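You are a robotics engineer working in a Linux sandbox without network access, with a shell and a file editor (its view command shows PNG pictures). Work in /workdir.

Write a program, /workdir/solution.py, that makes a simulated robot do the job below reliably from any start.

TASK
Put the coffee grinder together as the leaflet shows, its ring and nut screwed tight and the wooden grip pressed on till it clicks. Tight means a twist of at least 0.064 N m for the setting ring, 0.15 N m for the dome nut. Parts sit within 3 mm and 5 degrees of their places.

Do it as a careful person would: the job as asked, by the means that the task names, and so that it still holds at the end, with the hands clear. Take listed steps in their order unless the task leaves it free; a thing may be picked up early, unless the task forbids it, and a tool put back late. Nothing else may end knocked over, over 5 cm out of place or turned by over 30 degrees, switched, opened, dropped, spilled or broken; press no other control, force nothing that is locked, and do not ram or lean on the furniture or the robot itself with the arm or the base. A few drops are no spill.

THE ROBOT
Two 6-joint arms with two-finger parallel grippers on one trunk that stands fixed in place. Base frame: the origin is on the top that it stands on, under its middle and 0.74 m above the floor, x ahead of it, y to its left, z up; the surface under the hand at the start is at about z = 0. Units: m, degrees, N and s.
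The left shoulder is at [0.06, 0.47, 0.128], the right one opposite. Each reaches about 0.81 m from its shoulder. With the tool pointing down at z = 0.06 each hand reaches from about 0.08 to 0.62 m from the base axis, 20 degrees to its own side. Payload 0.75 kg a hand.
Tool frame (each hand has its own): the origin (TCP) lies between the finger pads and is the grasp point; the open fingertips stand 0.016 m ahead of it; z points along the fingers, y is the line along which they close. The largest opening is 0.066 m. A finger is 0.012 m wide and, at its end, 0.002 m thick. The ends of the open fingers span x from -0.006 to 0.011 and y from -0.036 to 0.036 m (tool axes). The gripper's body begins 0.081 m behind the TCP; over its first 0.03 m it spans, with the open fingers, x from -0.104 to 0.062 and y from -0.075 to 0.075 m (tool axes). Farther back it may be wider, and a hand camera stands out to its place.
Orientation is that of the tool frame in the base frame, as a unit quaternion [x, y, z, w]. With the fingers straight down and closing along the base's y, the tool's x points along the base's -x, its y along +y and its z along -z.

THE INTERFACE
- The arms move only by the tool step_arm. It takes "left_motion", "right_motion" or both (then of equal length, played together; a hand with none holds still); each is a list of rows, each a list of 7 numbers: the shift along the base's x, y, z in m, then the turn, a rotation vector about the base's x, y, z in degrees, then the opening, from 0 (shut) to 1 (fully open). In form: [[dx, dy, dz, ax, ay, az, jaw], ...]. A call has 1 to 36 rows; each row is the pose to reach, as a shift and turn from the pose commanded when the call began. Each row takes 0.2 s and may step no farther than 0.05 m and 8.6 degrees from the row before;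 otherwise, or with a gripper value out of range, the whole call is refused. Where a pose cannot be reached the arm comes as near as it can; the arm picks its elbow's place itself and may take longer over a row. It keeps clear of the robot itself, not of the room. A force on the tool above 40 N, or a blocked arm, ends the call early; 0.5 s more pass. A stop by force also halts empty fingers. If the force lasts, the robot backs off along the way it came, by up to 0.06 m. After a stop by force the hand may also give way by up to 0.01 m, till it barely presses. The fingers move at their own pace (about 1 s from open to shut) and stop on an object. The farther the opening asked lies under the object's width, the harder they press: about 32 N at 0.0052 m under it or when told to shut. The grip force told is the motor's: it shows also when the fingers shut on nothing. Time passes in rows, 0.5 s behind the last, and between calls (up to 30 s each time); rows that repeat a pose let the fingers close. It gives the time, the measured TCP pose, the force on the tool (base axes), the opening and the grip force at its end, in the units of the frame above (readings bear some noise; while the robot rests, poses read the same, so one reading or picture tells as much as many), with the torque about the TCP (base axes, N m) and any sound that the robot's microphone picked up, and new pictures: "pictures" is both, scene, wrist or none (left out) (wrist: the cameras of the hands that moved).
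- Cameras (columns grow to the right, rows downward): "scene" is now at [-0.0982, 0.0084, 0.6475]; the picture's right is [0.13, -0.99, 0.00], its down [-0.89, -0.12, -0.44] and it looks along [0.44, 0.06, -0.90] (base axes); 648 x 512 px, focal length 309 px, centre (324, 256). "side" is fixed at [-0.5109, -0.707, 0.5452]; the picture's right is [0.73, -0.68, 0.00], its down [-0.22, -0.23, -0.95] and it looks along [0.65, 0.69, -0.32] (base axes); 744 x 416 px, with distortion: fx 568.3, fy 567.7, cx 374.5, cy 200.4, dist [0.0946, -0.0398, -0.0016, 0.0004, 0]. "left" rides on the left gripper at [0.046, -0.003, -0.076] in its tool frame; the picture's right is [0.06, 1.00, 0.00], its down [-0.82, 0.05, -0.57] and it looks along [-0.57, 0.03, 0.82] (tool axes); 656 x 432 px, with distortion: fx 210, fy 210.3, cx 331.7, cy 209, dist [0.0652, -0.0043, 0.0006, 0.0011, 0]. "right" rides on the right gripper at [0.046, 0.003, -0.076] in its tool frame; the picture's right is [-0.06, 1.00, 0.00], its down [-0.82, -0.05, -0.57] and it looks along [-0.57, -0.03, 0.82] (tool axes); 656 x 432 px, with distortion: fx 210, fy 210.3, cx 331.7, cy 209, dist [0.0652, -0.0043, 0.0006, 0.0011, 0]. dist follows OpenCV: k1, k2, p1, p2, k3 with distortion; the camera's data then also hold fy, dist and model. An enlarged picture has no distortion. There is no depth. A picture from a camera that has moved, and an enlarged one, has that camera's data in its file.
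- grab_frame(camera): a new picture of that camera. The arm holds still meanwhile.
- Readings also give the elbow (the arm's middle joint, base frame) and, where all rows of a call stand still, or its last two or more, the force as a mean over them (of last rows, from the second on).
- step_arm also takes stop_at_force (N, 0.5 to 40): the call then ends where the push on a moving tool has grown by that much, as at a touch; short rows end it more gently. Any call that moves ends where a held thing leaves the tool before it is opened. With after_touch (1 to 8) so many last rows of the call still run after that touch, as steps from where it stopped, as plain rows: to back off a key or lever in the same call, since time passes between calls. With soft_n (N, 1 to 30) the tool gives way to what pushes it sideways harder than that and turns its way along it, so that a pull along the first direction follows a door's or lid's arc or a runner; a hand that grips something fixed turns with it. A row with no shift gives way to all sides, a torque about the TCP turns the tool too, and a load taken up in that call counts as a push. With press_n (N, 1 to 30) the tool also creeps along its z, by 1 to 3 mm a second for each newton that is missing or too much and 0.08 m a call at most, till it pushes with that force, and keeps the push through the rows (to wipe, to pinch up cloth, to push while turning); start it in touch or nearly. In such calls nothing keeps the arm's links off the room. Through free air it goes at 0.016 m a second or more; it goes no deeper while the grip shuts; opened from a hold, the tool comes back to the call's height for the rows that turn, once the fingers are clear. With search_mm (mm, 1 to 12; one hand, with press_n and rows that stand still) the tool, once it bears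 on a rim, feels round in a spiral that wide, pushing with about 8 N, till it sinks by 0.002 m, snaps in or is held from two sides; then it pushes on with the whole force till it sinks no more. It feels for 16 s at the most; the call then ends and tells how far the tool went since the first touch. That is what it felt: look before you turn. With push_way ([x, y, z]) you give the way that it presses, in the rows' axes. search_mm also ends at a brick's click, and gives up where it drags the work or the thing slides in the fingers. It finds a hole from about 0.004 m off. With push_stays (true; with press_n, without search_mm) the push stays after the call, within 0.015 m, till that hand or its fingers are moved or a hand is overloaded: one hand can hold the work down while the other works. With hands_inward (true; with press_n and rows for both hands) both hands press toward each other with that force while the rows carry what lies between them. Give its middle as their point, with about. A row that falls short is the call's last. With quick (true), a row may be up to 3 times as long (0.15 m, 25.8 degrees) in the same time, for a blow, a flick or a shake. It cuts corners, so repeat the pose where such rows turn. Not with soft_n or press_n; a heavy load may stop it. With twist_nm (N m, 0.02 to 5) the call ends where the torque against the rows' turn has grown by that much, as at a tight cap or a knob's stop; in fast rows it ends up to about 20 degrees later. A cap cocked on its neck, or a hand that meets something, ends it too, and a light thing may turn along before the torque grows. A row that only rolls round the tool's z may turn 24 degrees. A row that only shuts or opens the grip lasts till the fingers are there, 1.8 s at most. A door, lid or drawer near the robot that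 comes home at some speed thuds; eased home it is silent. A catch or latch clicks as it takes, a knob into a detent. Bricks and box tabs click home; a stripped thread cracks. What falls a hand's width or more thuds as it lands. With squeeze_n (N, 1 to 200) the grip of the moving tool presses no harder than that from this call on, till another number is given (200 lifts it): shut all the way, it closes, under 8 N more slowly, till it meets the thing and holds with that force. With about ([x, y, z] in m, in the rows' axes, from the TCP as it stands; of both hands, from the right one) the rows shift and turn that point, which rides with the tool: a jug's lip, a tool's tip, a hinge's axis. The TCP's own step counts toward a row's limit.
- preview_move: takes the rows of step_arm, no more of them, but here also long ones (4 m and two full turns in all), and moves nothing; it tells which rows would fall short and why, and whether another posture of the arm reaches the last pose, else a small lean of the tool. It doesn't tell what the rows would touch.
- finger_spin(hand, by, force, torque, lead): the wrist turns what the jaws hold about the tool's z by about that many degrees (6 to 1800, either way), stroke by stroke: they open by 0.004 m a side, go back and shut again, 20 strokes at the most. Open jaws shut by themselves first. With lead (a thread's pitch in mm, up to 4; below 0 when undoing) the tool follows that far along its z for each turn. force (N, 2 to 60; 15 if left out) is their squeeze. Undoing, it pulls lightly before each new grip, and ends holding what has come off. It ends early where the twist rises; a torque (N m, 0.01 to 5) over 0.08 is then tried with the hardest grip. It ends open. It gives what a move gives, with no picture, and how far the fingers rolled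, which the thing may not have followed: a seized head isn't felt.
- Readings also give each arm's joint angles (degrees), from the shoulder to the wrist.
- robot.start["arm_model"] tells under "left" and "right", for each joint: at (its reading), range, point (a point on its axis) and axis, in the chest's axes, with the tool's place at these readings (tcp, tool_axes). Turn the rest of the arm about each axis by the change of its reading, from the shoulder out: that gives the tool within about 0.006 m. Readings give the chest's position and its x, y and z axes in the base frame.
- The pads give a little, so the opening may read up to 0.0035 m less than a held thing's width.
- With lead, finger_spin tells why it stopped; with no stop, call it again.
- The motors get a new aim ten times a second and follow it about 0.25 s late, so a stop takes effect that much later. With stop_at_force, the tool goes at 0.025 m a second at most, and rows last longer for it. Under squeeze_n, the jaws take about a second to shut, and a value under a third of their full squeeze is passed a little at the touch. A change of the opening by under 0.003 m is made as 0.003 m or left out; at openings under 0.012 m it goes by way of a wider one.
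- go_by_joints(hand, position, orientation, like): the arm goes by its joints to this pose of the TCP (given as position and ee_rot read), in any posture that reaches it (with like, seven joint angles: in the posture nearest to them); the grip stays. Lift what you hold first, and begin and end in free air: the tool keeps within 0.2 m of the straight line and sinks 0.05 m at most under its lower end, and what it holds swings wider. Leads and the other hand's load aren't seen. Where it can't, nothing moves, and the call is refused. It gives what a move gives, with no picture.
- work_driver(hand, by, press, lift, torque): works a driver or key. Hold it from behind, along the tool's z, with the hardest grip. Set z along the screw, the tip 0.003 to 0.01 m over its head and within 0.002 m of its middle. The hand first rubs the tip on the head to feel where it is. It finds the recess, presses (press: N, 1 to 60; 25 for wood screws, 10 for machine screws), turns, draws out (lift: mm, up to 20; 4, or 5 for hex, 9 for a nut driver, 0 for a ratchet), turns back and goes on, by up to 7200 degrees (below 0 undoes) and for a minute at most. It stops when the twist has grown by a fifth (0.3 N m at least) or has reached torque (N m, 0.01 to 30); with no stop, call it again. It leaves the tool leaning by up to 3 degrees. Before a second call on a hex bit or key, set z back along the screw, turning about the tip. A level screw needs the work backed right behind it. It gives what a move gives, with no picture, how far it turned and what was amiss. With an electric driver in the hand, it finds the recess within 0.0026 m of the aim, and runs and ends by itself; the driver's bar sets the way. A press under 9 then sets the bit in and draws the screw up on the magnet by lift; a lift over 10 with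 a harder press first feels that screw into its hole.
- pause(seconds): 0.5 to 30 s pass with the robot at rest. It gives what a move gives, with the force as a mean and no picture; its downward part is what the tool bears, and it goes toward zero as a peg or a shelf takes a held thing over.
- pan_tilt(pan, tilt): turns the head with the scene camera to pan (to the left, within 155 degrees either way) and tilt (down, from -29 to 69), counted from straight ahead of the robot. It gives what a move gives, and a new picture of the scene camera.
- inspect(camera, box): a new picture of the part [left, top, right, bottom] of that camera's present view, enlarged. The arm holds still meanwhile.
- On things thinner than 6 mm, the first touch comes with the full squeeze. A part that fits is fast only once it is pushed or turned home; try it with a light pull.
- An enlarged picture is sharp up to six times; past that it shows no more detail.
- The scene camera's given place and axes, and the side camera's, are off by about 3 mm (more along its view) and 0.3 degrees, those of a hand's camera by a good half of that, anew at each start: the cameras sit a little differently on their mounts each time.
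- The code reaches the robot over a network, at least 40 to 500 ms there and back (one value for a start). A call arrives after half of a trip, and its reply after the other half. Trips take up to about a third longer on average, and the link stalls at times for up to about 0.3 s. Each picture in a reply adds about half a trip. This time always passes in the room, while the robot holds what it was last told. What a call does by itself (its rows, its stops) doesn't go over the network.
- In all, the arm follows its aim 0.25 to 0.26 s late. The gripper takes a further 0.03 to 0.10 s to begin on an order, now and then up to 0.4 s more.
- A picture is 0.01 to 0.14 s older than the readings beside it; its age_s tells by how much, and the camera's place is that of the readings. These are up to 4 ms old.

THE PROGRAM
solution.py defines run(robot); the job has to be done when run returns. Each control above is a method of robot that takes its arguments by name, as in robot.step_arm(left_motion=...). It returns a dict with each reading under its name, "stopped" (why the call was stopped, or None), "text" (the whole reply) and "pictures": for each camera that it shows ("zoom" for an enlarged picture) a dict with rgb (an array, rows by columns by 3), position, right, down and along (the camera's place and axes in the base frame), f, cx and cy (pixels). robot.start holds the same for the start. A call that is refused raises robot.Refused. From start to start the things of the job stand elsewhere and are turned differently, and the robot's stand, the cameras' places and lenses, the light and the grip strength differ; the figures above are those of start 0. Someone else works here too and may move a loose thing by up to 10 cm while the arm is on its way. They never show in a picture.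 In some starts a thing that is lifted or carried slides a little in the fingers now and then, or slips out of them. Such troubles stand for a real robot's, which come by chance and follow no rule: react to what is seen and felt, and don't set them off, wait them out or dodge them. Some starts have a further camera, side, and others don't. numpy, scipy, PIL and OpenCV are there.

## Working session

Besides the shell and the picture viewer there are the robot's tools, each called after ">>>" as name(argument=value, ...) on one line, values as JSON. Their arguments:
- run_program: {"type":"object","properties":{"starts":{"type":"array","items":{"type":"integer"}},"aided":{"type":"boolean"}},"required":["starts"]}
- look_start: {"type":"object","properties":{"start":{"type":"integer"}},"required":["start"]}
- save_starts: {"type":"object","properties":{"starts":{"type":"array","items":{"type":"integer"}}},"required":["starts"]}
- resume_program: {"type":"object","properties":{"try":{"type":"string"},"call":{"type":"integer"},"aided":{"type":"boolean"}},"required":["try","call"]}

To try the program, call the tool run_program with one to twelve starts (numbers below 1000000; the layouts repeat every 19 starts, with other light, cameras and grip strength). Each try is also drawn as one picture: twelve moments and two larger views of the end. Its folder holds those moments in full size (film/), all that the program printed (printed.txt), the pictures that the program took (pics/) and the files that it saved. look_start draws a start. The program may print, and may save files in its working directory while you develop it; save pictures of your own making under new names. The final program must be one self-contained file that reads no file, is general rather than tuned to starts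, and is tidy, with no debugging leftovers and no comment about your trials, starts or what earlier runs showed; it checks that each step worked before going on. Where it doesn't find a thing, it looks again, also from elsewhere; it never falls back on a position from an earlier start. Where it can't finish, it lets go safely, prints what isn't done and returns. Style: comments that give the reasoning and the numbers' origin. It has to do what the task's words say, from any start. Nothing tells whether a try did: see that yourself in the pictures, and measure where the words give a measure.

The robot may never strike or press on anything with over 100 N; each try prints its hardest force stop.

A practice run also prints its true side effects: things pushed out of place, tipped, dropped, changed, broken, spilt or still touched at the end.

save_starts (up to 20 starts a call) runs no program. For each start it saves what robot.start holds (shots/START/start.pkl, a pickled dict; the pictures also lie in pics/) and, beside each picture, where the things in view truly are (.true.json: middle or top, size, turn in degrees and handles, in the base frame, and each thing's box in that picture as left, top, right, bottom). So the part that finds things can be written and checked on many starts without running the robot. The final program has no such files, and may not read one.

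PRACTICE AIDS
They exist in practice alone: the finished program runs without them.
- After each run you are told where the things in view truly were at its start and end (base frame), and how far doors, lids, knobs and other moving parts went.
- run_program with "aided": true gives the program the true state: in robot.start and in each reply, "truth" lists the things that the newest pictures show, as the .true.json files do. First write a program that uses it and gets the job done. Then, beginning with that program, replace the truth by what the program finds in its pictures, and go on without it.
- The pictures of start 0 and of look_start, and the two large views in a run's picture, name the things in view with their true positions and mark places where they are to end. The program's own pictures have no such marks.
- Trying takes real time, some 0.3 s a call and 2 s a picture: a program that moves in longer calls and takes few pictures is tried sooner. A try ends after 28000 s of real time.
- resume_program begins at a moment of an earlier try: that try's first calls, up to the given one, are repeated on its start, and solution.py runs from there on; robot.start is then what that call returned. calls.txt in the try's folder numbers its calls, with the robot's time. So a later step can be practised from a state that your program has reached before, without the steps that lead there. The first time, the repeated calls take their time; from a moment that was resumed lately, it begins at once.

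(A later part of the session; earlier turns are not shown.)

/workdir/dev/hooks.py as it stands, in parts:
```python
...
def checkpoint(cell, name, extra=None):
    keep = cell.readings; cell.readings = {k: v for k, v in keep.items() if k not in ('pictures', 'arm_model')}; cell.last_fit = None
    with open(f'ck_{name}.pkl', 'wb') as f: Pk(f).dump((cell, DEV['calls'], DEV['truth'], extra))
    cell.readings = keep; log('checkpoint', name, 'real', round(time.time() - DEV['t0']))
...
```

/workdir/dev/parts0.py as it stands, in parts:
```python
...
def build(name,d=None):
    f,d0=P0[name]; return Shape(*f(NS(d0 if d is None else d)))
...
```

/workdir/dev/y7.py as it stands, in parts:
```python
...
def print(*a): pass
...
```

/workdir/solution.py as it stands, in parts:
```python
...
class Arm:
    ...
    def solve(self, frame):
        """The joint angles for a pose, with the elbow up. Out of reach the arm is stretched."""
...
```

>>> resume_program(try="036_start180", call=765, aided=true)

```text
start 180: the program ran to its end; ended at 1976 s after 209 calls; force stops 0; side effects: none; picture: runs/037_start180/film.png
truly, at the start (base frame, m): grinder body middle [0.319, 0.083, 0.049], turned -84.0 degrees; grounds drawer middle [0.235, 0.255, 0.02], turned 89.0 degrees; ring burr middle [0.157, 0.339, 0.012], turned 128.0 degrees; burr shaft middle [0.429, -0.164, 0.075], turned -85.0 degrees; spring middle [0.423, -0.014, 0.012], turned 125.0 degrees; copper hopper middle [0.425, 0.223, 0.03], turned -98.0 degrees; star washer middle [0.365, -0.114, 0.02], turned -85.0 degrees; spacer middle [0.376, -0.278, 0.007], turned -4.0 degrees; crank middle [0.186, -0.018, 0.013], turned -172.0 degrees; setting ring middle [0.503, 0.007, 0.007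], turned 44.0 degrees; dome nut middle [0.333, -0.284, 0.01], turned -7.0 degrees; wooden grip middle [0.28, -0.026, 0.018], turned 52.0 degrees; parts board middle [0.348, -0.145, 0.015], turned -85.0 degrees; leaf pane middle [0.335, -0.407, 0.046], turned -90.0 degrees; blue pane middle [0.25, -0.407, 0.046], turned -90.0 degrees; amber pane middle [0.42, -0.407, 0.046], turned -90.0 degrees
truly, at the end (base frame, m): grinder body middle [0.214, 0.127, 0.049], turned -163.0 degrees; grounds drawer middle [0.21, 0.145, 0.032], turned -163.0 degrees; ring burr middle [0.214, 0.127, 0.087], turned 17.0 degrees; burr shaft middle [0.214, 0.127, 0.121], turned -170.0 degrees; spring middle [0.214, 0.127, 0.11], turned -32.0 degrees; copper hopper middle [0.214, 0.127, 0.119], turned 17.0 degrees; star washer middle [0.214, 0.127, 0.154], turned -118.0 degrees; spacer middle [0.214, 0.126, 0.163], turned 70.0 degrees; crank middle [0.173, 0.114, 0.182], turned -164.0 degrees; setting ring middle [0.214, 0.127, 0.146], turned 17.0 degrees; dome nut middle [0.213, 0.126, 0.187], turned -74.0 degrees; wooden grip middle [0.132, 0.102, 0.195], turned -72.0 degrees; tulip pane middle [0.25, -0.493, 0.046], turned -90.0 degrees; amber pane middle [0.335, -0.493, 0.046], turned -90.0 degrees; blue pane middle [0.42, -0.493, 0.046], turned -90.0 degrees; blue pane middle [0.25, -0.407, 0.046], turned -90.0 degrees
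truly, parts that move: hall door handle turns from 0 (shut) to 40 (open) degrees: -0 at the start, -0 to -0 on the way, -0 at the end
calls 974 real 3067
```

```bash
cd /workdir/dev; grep "crank: believed\|-- spin\|TROUBLE\|=====\|tight" ../runs/037_start180/log.txt | cut -c1-140 | head -24; python3 - <<'E'
import re
s=open('/workdir/dev/src/60_cell.py').read()
print([l for l in s.split('\n') if 'last_fit' in l or 'surprise' in l])
E
cat src/10_geo.py | sed -n 1,45p
```

```text
[765|1478] ===== dome nut tight
[767|1490] -- spin left hand dome nut
[783|1520] crank: believed [212.9 127.1 171.9] yaw -32.6 lean 13.1 | true(783) [216.5 126.2 150. ] yaw -32.0 tilt 13 top 0.199
[789|1537] crank: believed [213.3 127.3 172.3] yaw -32.8 lean 13.0 | true(789) [216.5 126.2 150. ] yaw -32.0 tilt 13 top 0.199
[807|1580]    not tight 140
[819|1610]    not tight 140
[829|1638]    not tight 139
[838|1663]    not tight 140
[847|1689]    not tight 140
[856|1716]    not tight 139
[865|1742]    not tight 140
[874|1771]    not tight 139
[894|1803]    tight -96
[903|1826] ===== wooden grip on
[917|1850] crank: believed [213.6 127.2 169.2] yaw -35.6 lean 0.2 | true(917) [215.7 127.  169. ] yaw -35.0 tilt 0 top 0.195
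[929|1868] ===== wooden grip pressed
[934|1886] crank: believed [213.1 127.2 169.4] yaw -34.9 lean 0.7 | true(934) [215.7 127.  169. ] yaw -35.0 tilt 1 top 0.195
[941|1902] crank: believed [213.  127.  169.3] yaw -34.8 lean 0.7 | true(941) [215.7 126.  169. ] yaw -35.0 tilt 1 top 0.195
[941|1902] ===== last check
[943|1914] -- spin left hand dome nut
[957|1947] crank: believed [212.2 126.8 169.1] yaw -160.5 lean 0.1 | true(957) [214.4 126.3 169. ] yaw -160.0 tilt 0 top 0.195
[957|1947] -- spin left hand dome nut
[970|1973] crank: believed [211.7 126.8 169.1] yaw -163.5 lean 0.4 | true(970) [213.3 125.5 169. ] yaw -164.0 tilt 1 top 0.195
['            surprise = step @ np.linalg.solve(doubt, step)', '            fits.append((score - max(surprise - 12, 0) / 100, frame, told, np.linalg.solve(doubt, step), surprise))', '        score, frame, told, pull, surprise = max(fits, key=lambda item: item[0])', '        self.last_fit = (arm, picture, part, frame, expected, others, score, surprise, aside)', "        self.last_fit = (arm, picture, Part('fingers', [slab(0, 1, 0, 1, 0, 1)], []), frame, expected, (), score, 0, 0)", '        self.last_fit[2].shape = shape']
import collections
import contextlib
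import copy
import functools
import itertools

import numpy as np
import cv2
from scipy.spatial.transform import Rotation

rad, deg, norm = np.radians, np.degrees, np.linalg.norm
MM = 0.001
UP = np.array([0.0, 0.0, 1.0])


# ---------------------------------------------------------------------------------------------
# Poses, as 4 x 4 matrices
# ---------------------------------------------------------------------------------------------

def rot(vector):
    return cv2.Rodrigues(np.asarray(vector, float))[0]


def rotvec(matrix):
    sine = np.array([matrix[2, 1] - matrix[1, 2], matrix[0, 2] - matrix[2, 0], matrix[1, 0] - matrix[0, 1]]) / 2
    if np.trace(matrix[:3, :3]) > 2.999:  # the filter asks for very many tiny turns
        return sine
    return Rotation.from_matrix(matrix[:3, :3]).as_rotvec()


def pose(position=(0, 0, 0), axes=None):
    out = np.eye(4)
    out[:3, 3] = position
    if axes is not None:
        out[:3, :3] = axes
    return out


def rx(angle):
    c, s = np.cos(angle), np.sin(angle)
    return np.array([[1, 0, 0], [0, c, -s], [0, s, c]])


def ry(angle):
    c, s = np.cos(angle), np.sin(angle)
```

```bash
cd /workdir/dev; cat build.py; wc -l src/*.py; grep -n "last_fit\|surprise" src/*.py; head -30 src/10_geo.py
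```

```text
import sys,glob,base64,zlib
# build.py [experiment.py] [checkpoint.pkl]   |  build.py final
src='\n\n'.join(open(f).read().strip('\n')+'\n' for f in sorted(glob.glob('/workdir/dev/src/*.py')))
if sys.argv[1]!='final':
    src+='\n\n'+open('/workdir/dev/hooks.py').read()
    if len(sys.argv)>2: src+='\nBLOB = %r\n'%base64.b64encode(zlib.compress(open(sys.argv[2],'rb').read()))
    else: src+='\nBLOB = None\n'
    src+='\n'+open(sys.argv[1]).read()
compile(src,'solution.py','exec'); open('/workdir/solution.py','w').write(src); print(src.count('\n'),'lines')
    99 src/10_geo.py
   272 src/20_vis.py
   148 src/30_parts.py
    74 src/40_belief.py
   323 src/50_arm.py
   245 src/60_cell.py
   350 src/70_hands.py
   405 src/75_find.py
   131 src/78_room.py
   510 src/80_steps.py
    74 src/90_run.py
  2631 total
src/60_cell.py:206:            surprise = step @ np.linalg.solve(doubt, step)
src/60_cell.py:207:            fits.append((score - max(surprise - 12, 0) / 100, frame, told, np.linalg.solve(doubt, step), surprise))
src/60_cell.py:208:        score, frame, told, pull, surprise = max(fits, key=lambda item: item[0])
src/60_cell.py:209:        self.last_fit = (arm, picture, part, frame, expected, others, score, surprise, aside)
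src/60_cell.py:237:        self.last_fit = (arm, picture, Part('fingers', [slab(0, 1, 0, 1, 0, 1)], []), frame, expected, (), score, 0, 0)
src/60_cell.py:238:        self.last_fit[2].shape = shape
import collections
import contextlib
import copy
import functools
import itertools

import numpy as np
import cv2
from scipy.spatial.transform import Rotation

rad, deg, norm = np.radians, np.degrees, np.linalg.norm
MM = 0.001
UP = np.array([0.0, 0.0, 1.0])


# ---------------------------------------------------------------------------------------------
# Poses, as 4 x 4 matrices
# ---------------------------------------------------------------------------------------------

def rot(vector):
    return cv2.Rodrigues(np.asarray(vector, float))[0]


def rotvec(matrix):
    sine = np.array([matrix[2, 1] - matrix[1, 2], matrix[0, 2] - matrix[2, 0], matrix[1, 0] - matrix[0, 1]]) / 2
    if np.trace(matrix[:3, :3]) > 2.999:  # the filter asks for very many tiny turns
        return sine
    return Rotation.from_matrix(matrix[:3, :3]).as_rotvec()
```

```bash
cd /workdir/dev; sed -n 170,245p src/60_cell.py; cat src/90_run.py; grep -n "copy\.\|collections\.\|contextlib\.\|functools\.\|itertools\." src/*.py | awk -F: '{print $1}' | sort | uniq -c; grep -c "copy\." src/*.py
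```

```text
            along = np.clip(theirs @ unit(middle), 0, norm(middle) + part.shape.reach)
            if norm(theirs - along * unit(middle)) < shape.reach + part.shape.reach * along / norm(middle):
                others.append((shape, back @ frame))
        return others

    def fit(self, arm, picture, part, least=0.45):
        """Fits a part in a picture, as far from its expected pose as the doubt allows. Gives the share of
        its outline that was found and the fitted pose, and learns from the fit if the share is at least as given."""
        eye, joints = self.eye(arm, picture), self.joints_at(arm, picture)

        def view(values):
            return inv(eye(values)) @ self.frame_of(part, values, joints)

        expected, doubt = self.belief.expect(view)
        # At more pixels a millimetre than this it shows more than is known of the shape, such as the knurls.
        if picture.f[0] / norm(apply(expected, part.shape.middle)) > (3.5 if part in (NUT, RING) else 7) / MM:
            picture = picture.shrunk(2)
        slop = spread(0.03, 0.03) if self.carriers[part] is arm else spread(0.2, 0.1)
        doubt = doubt + slop
        others = self.in_front(part, eye(self.belief.values), joints)
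        ray, axis = unit(expected[:3, 3]), expected[:3, 2]
        depth = np.sqrt(ray @ doubt[:3, :3] @ ray)
        aside = np.sqrt(max(np.trace(doubt[:3, :3]) - depth ** 2, 0) / 2)
        turn = np.sqrt(axis @ doubt[3:, 3:] @ axis)
        tilt = np.sqrt(max(np.trace(doubt[3:, 3:]) - turn ** 2, 0) / 2)
        slack = np.clip(3 * (aside + max(tilt, turn * bool(part.repeats)) * part.shape.reach), 0.7 * MM, 1.2 * MM + 0.05 * part.shape.reach)
        starts = [expected]
        if aside > 0.4 * MM:
            depths = steps_within(2.5 * depth, 0.05 * norm(expected[:3, 3]))
            turns = steps_within(min(2.5 * turn, np.pi / part.repeats), min(rad(12), 3 * MM / norm(part.shape.size[:2] / 2))) if part.repeats else [0]
            guesses = [shifted(expected @ pose(axes=rz(angle)), ray * further) for further in depths for angle in turns]
            starts += [frame for _, frame in search(picture, part.shape, guesses, 3.5 * aside + MM, others)]
        fits = []
        for start in starts:
            frame, score, told = refine([picture], part.shape, start, expected, doubt, others, slack)
            step = gap(expected, frame)
            surprise = step @ np.linalg.solve(doubt, step)
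            fits.append((score - max(surprise - 12, 0) / 100, frame, told, np.linalg.solve(doubt, step), surprise))
        score, frame, told, pull, surprise = max(fits, key=lambda item: item[0])
        self.last_fit = (arm, picture, part, frame, expected, others, score, surprise, aside)
        if score >= least:
            self.belief.learn(view, frame, told, pull, slop)
        return score, eye(self.belief.values) @ frame

    def look(self, arm, part, least=0.45):
        """Takes an enlarged picture of a part and fits it there. Tells whether it was seen."""
        _, doubt = self.belief.expect(lambda values: inv(self.eye(arm)(values)) @ self.frame_of(part, values))
        picture = self.picture(arm, apply(self.frame_of(part), part.hull), 3 * np.sqrt(np.linalg.eigvalsh(doubt[:3, :3])[-1]) + 3 * MM)
        return picture is not None and self.fit(arm, picture, part, least)[0] >= least

    def in_sight(self, arm, picture, part):
        """How many points of a part's outline a picture should show, and what share of the outline that is."""
        eye = self.eye(arm, picture)(self.belief.values)
        outline = Outline(picture, part.shape, inv(eye) @ self.frame_of(part), self.in_front(part, eye, None), most=10 ** 6)
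        return len(outline.points), len(outline.points) / max(outline.whole, 1)

    def learn_mount(self, arm):
        """The fingers show where a hand's camera sits."""
        shape = fingers(arm.width(), 45)
        picture = self.picture(arm, apply(arm.tool(), shape.corners[shape.corners[:, 2] > 0]), 0.012)

        def view(values):
            return inv(values[arm.name + ' camera'])

        expected, doubt = self.belief.expect(view)
        starts = [expected] + [frame for _, frame in search(picture, shape, [expected], 6 * MM)]
        frame, score, told = max((refine([picture], shape, start, expected, doubt, slack=3 * MM) for start in starts), key=lambda fit: fit[1])
        self.last_fit = (arm, picture, Part('fingers', [slab(0, 1, 0, 1, 0, 1)], []), frame, expected, (), score, 0, 0)
        self.last_fit[2].shape = shape
        if score > 0.5:
            self.belief.learn(view, frame, told, np.linalg.solve(doubt, gap(expected, frame)), spread(0.2, 0.05))


def steps_within(limit, step):
    count = int(limit / step + 0.5)
    return np.arange(-count, count + 1) * step
# ---------------------------------------------------------------------------------------------
# The whole job
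# ---------------------------------------------------------------------------------------------

def back_off(cell):
    """After trouble: lets go of the grinder, lifts any load clear of it and takes the hands out of the way."""
    for arm in sorted(cell.arms, key=lambda arm: lean_of(arm.tool()), reverse=True):
        arm.resume()
        if arm.load is BODY:
            cell.hand_over(BODY, None, spread(3, 3))
        with contextlib.suppress(Trouble):
            if arm.load:
                lift_clear(cell, arm)
            elif arm.room([arm.joints()])[0] < 0.01:
                arm.grip(max(arm.opening, arm.width() + LOOSE))
                arm.line(backed(arm.tool(), 0.04), speed=0.06)
    make_way(cell)


def put_down(cell, but=None):
    """Empties the hands, standing each part on its foot if the grasp allows."""
    for arm in cell.arms:
        part = arm.load
        if part and part is not but:
            back, spots = inv(cell.belief.values[part]), free_spots(cell, part)[:200:2]
            socket = [apply(cell.frame_of(BOARD), ON_BOARD[SHAFT])] if BOARD in cell.things() else []
            goals = (goal for tilt in part.tilts for spot in (socket if part is SHAFT and not tilt else spots)
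                     for goal in on_table(part, spot, YAWS, tilt).values() if is_handy(goal[0] @ back))
            goal = next((goal for goal in goals if burden(cell, arm, [each @ back for each in goal], arm.width() + LOOSE, (part,)) < 2), None)
            if goal is None:
                raise Trouble(f'there is no place to put the {part} down')
            set_down(cell, arm, shifted(goal[0], -UP * 0.002))


def stand_up(cell):
    """Brings what has fallen over back onto its foot. The shaft is taken as it lies."""
    for part, _ in itertools.product(cell.things(), range(4)):
        if part is not SHAFT and not is_upright(cell.frame_of(part)):
            turn_up(cell, part)


def attempt(cell, step, part=None):
    """Does a step, unless its part is on already. After trouble it sorts things out and begins anew."""
    troubles = []
    while True:
        try:
            if troubles:
                back_off(cell)
                survey(cell)
                put_down(cell, but=SHAFT if len(troubles) < 3 else None)  # the shaft is safer in the hand
                stand_up(cell)
            return None if part in cell.mounted() else step(cell)
        except Trouble as trouble:
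            print(f'Trouble: {trouble}.')
            troubles.append(str(trouble))
            if troubles.count(troubles[-1]) > trouble.patience or len(troubles) > 11:
                raise


def run(robot):
    cell, left_to_do = Cell(robot), list(STEPS)
    try:
        for arm in cell.arms:
            cell.learn_mount(arm)
        attempt(cell, survey)
        while left_to_do:
            attempt(cell, *left_to_do[0][1:])
            del left_to_do[0]
        print('The grinder is put together.')
    except (Trouble, robot.Refused):
        for tidy in (back_off, put_down, make_way):
            with contextlib.suppress(Trouble, robot.Refused):
                tidy(cell)
        print('Not done:', ', '.join(step[0] for step in left_to_do))
      1 src/20_vis.py
      2 src/30_parts.py
      3 src/50_arm.py
      1 src/60_cell.py
      6 src/70_hands.py
     12 src/75_find.py
      2 src/78_room.py
      5 src/80_steps.py
      3 src/90_run.py
src/10_geo.py:0
src/20_vis.py:1
src/30_parts.py:0
src/40_belief.py:0
src/50_arm.py:0
src/60_cell.py:0
src/70_hands.py:0
src/75_find.py:0
src/78_room.py:0
src/80_steps.py:0
src/90_run.py:0
```

```bash
cd /workdir/dev; cp -r src src_old_11
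cat > src/00_doc.py <<'EOF'
"""Puts a hand coffee grinder together with two arms.

The arms lie millimetres and degrees from where their motors say, and the parts fit within a millimetre. So the
program trusts no reading by itself: it fits a model of each part in enlarged pictures, and one filter keeps what is
known of the parts, the cameras and the arms' errors. Each part is taken, seen in the fingers, seen over its seat,
put on, and seen there before the next step begins. After trouble it looks at everything again and begins the step anew.

Lengths are in metres and angles in radians, unless a name or comment says otherwise.
"""
EOF
cat > build.py <<'EOF'
import sys,glob,base64,zlib,re
# build.py [experiment.py] [checkpoint.pkl]   |  build.py final
parts=[open(f).read().strip('\n')+'\n' for f in sorted(glob.glob('/workdir/dev/src/*.py'))]
src=parts[0]+'\n'+'\n\n'.join(parts[1:])
if sys.argv[1]!='final':
    src+='\n\n'+open('/workdir/dev/hooks.py').read()
    if len(sys.argv)>2: src+='\nBLOB = %r\n'%base64.b64encode(zlib.compress(open(sys.argv[2],'rb').read()))
    else: src+='\nBLOB = None\n'
    src+='\n'+open(sys.argv[1]).read()
else:
    src=''.join(l for l in src.splitlines(True) if 'last_fit' not in l)
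    for a,b in (('np.linalg.solve(doubt, step), surprise))','np.linalg.solve(doubt, step)))'),('score, frame, told, pull, surprise = max(','score, frame, told, pull = max(')):
        assert src.count(a)==1,a
        src=src.replace(a,b)
compile(src,'solution.py','exec'); open('/workdir/solution.py','w').write(src); print(src.count('\n'),'lines')
EOF
python3 build.py final
cat > unused.py <<'EOF'
import ast,re,builtins,collections,symtable
src=open('/workdir/solution.py').read(); t=ast.parse(src)
loads=collections.Counter()
for n in ast.walk(t):
    if isinstance(n,ast.Name) and isinstance(n.ctx,ast.Load): loads[n.id]+=1
    if isinstance(n,ast.Attribute) and isinstance(n.ctx,ast.Load): loads[n.attr]+=1
top=set()
for n in t.body:
    if isinstance(n,(ast.FunctionDef,ast.ClassDef)): top.add(n.name)
    elif isinstance(n,ast.Assign):
        for x in n.targets:
            for m in ast.walk(x):
                if isinstance(m,ast.Name): top.add(m.id)
    elif isinstance(n,(ast.Import,ast.ImportFrom)):
        for a in n.names: top.add(a.asname or a.name)
    elif isinstance(n,ast.For):
        for m in ast.walk(n.target):
            if isinstance(m,ast.Name): top.add(m.id)
print('unused top',[x for x in top if not loads[x]])
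for c in t.body:
    if isinstance(c,ast.ClassDef):
        for m in c.body:
            if isinstance(m,ast.FunctionDef) and not loads[m.name] and not m.name.startswith('__'): print('unused method',c.name,m.name)
for n in ast.walk(t):
    if isinstance(n,ast.Attribute) and isinstance(n.ctx,ast.Store) and not loads[n.attr]: print('unused attr',n.attr,n.lineno)
def walk(s):
    for sym in s.get_symbols():
        if sym.is_global() and sym.is_referenced() and sym.get_name() not in top and not hasattr(builtins,sym.get_name()): print('undefined',sym.get_name(),s.get_name())
    for c in s.get_children(): walk(c)
walk(symtable.symtable(src,'s','exec'))
for f in ast.walk(t):
    if isinstance(f,ast.FunctionDef):
        l={n.id for n in ast.walk(f) if isinstance(n,ast.Name) and isinstance(n.ctx,ast.Load)}
        for n in ast.walk(f):
            if isinstance(n,ast.Name) and isinstance(n.ctx,ast.Store) and n.id not in l and n.id!='_': print('unused local',f.name,n.id,n.lineno)
        for a in f.args.args:
            if a.arg not in l and a.arg not in('self','_'): print('unused arg',f.name,a.arg)
EOF
python3 unused.py; grep -n "print(\|open(\|truth\|debug\|TODO" ../solution.py; grep -n "copy\." ../solution.py; awk '{ if (length($0)>150) c++ } END {print c}' ../solution.py
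```

```text
2658 lines
unused top []
unused attr left 966
unused attr right 966
undefined x top
undefined k top
undefined y top
undefined b top
1399:def footprint(blocks, frame=np.eye(4)):
1412:    return {None: footprint(np.r_[ROBOT_BLOCKS, cell.clutter])} | {part: footprint(part.blocks, cell.frame_of(part)) for part in loose}
2638:            print(f'Trouble: {trouble}.')
2653:        print('The grinder is put together.')
2658:        print('Not done:', ', '.join(step[0] for step in left_to_do))
250:            small = self._shrunk[by] = copy.copy(self)
11
```

```bash
cd /workdir/dev; sed -n 960,970p ../solution.py; grep -n "for x\b\|for k\b\|for y\b\|for b\b\| x, y " ../solution.py | head -20; python3 -c "
import importlib.util
s=importlib.util.spec_from_file_location('s','/workdir/solution.py'); m=importlib.util.module_from_spec(s); s.loader.exec_module(m); print('ok', m.run)"
```

```text
    def __init__(self, robot):
        self.robot, self.readings, self.belief = robot, robot.start, Belief()
        self.belief.put('scene camera', np.eye(4), spread([2, 2, 4], 0.3))
        self.lenses = {name: {key: value for key, value in data.items() if key != 'rgb'} | {'size': np.array(data['rgb'].shape[1::-1])}
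                       for name, data in robot.start['pictures'].items()}
        self.head = Picture(robot.start['pictures']['scene']).pose
        self.left, self.right = self.arms = Arm(self, 'left'), Arm(self, 'right')
        self.carriers = {}  # for each part that has been found: the arm or part that its pose is counted from, or None
        self.lost = {*PARTS, BOARD}
        self.upset = {}  # for each part that went astray, and so may have fallen over: its last pose
        self.handled = set()
347:        for k, (u, v) in zip(bins, np.round(pixels).astype(int)):
350:        for k in np.argsort(-score[rows, columns])[:count]:
399:    rounded = np.array([(rz(k * np.pi / 2) @ ((57, 57, 0) + rz(angle) @ (3, 0, 0)))[:2] for k in range(4) for angle in rad([0, 30, 60, 90])])
496:              (0, -2, 28), 53.7, (90, -90), repeats=1, seat=12, edges=[((x, -30.8, 28.5), 10.8, (0, 180)) for x in (-15, 15)], shows=0.55)
506:WASHER = Part('star washer', [tube(5.96, 11.3, 4)] + [slab(11, 14.1, -1.66, 1.66, 0, 4) @ rz(k * np.pi / 4).T for k in range(8)],
650:        for x, y, _ in np.r_[corners, (corners[::2] + corners[1::2]) / 2]:
652:    balls += [(x, y, -96, 20) for x in (-20, 20) for y in range(-63, 64, 21)]  # the rail
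653:    balls += [(x, y, -100, 24) for x in (-85, -60, -35) for y in (-10, 10)] + [(-75, 0, -135, 30)]  # the bracket
749:            dense += [nudged(start, step * (k + 1) / count) for k in range(count)]
793:        path = [self.joints_for(nudged(start, step * (k + 1) / count)) for k in range(count)]
943:                        + [b for y in (470, -470) for b in (post(100, 0, 20, 60, y), post(72, 20, 175, 60, y), block(-140, 0, y - 55, y + 55, 0, 75))])
945:GUARDED = np.array([b for y in (470, -470) for b in (post(120, 0, 60, 60, y), post(104, 60, 93, 60, y))])
1402:    for x, y, z, a, b, h, r in blocks:
1420:    for x, y in itertools.product(np.arange(0.08, 0.5, 0.02), np.arange(-0.3, 0.56, 0.02)):
1427:    return [np.array([x, y, 0]) for _, x, y in sorted(spots)]
1827:        points = np.array([(x, side * 48.5, z) for x in (-38, 38, -12, -6, 0, 6, 12) for z in (17, 20, 23)]) * MM
1991:    ends = [pose((x, y, start[2, 3]), rz(yaw_of(start) + turn)) for x in np.arange(0.215, 0.36, 0.02)
1992:            for y in np.arange(-0.11, 0.2, 0.02) for turn in rad(np.arange(-160, 181, 20))]
ok <function run at 0x7f00fd978ea0>
```

```bash
cd /workdir/dev; grep -n "cell\.left\|cell\.right\|getattr" src/*.py | head; python3 - <<'EOF'
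s=open('build.py').read()
s=s.replace("('score, frame, told, pull, surprise = max(','score, frame, told, pull = max(')):","('score, frame, told, pull, surprise = max(','score, frame, told, pull = max('),('self.left, self.right = self.arms =','self.arms =')):")
open('build.py','w').write(s)
EOF
python3 build.py final; python3 unused.py | grep -v undefined; md5sum ../solution.py; cp ../solution.py final_a.py
```

```text
src/60_cell.py:40:        reply = getattr(self.robot, name)(**arguments)
2658 lines
unused top []
a6810d024b7908ce44698483430b72d7  ../solution.py
```

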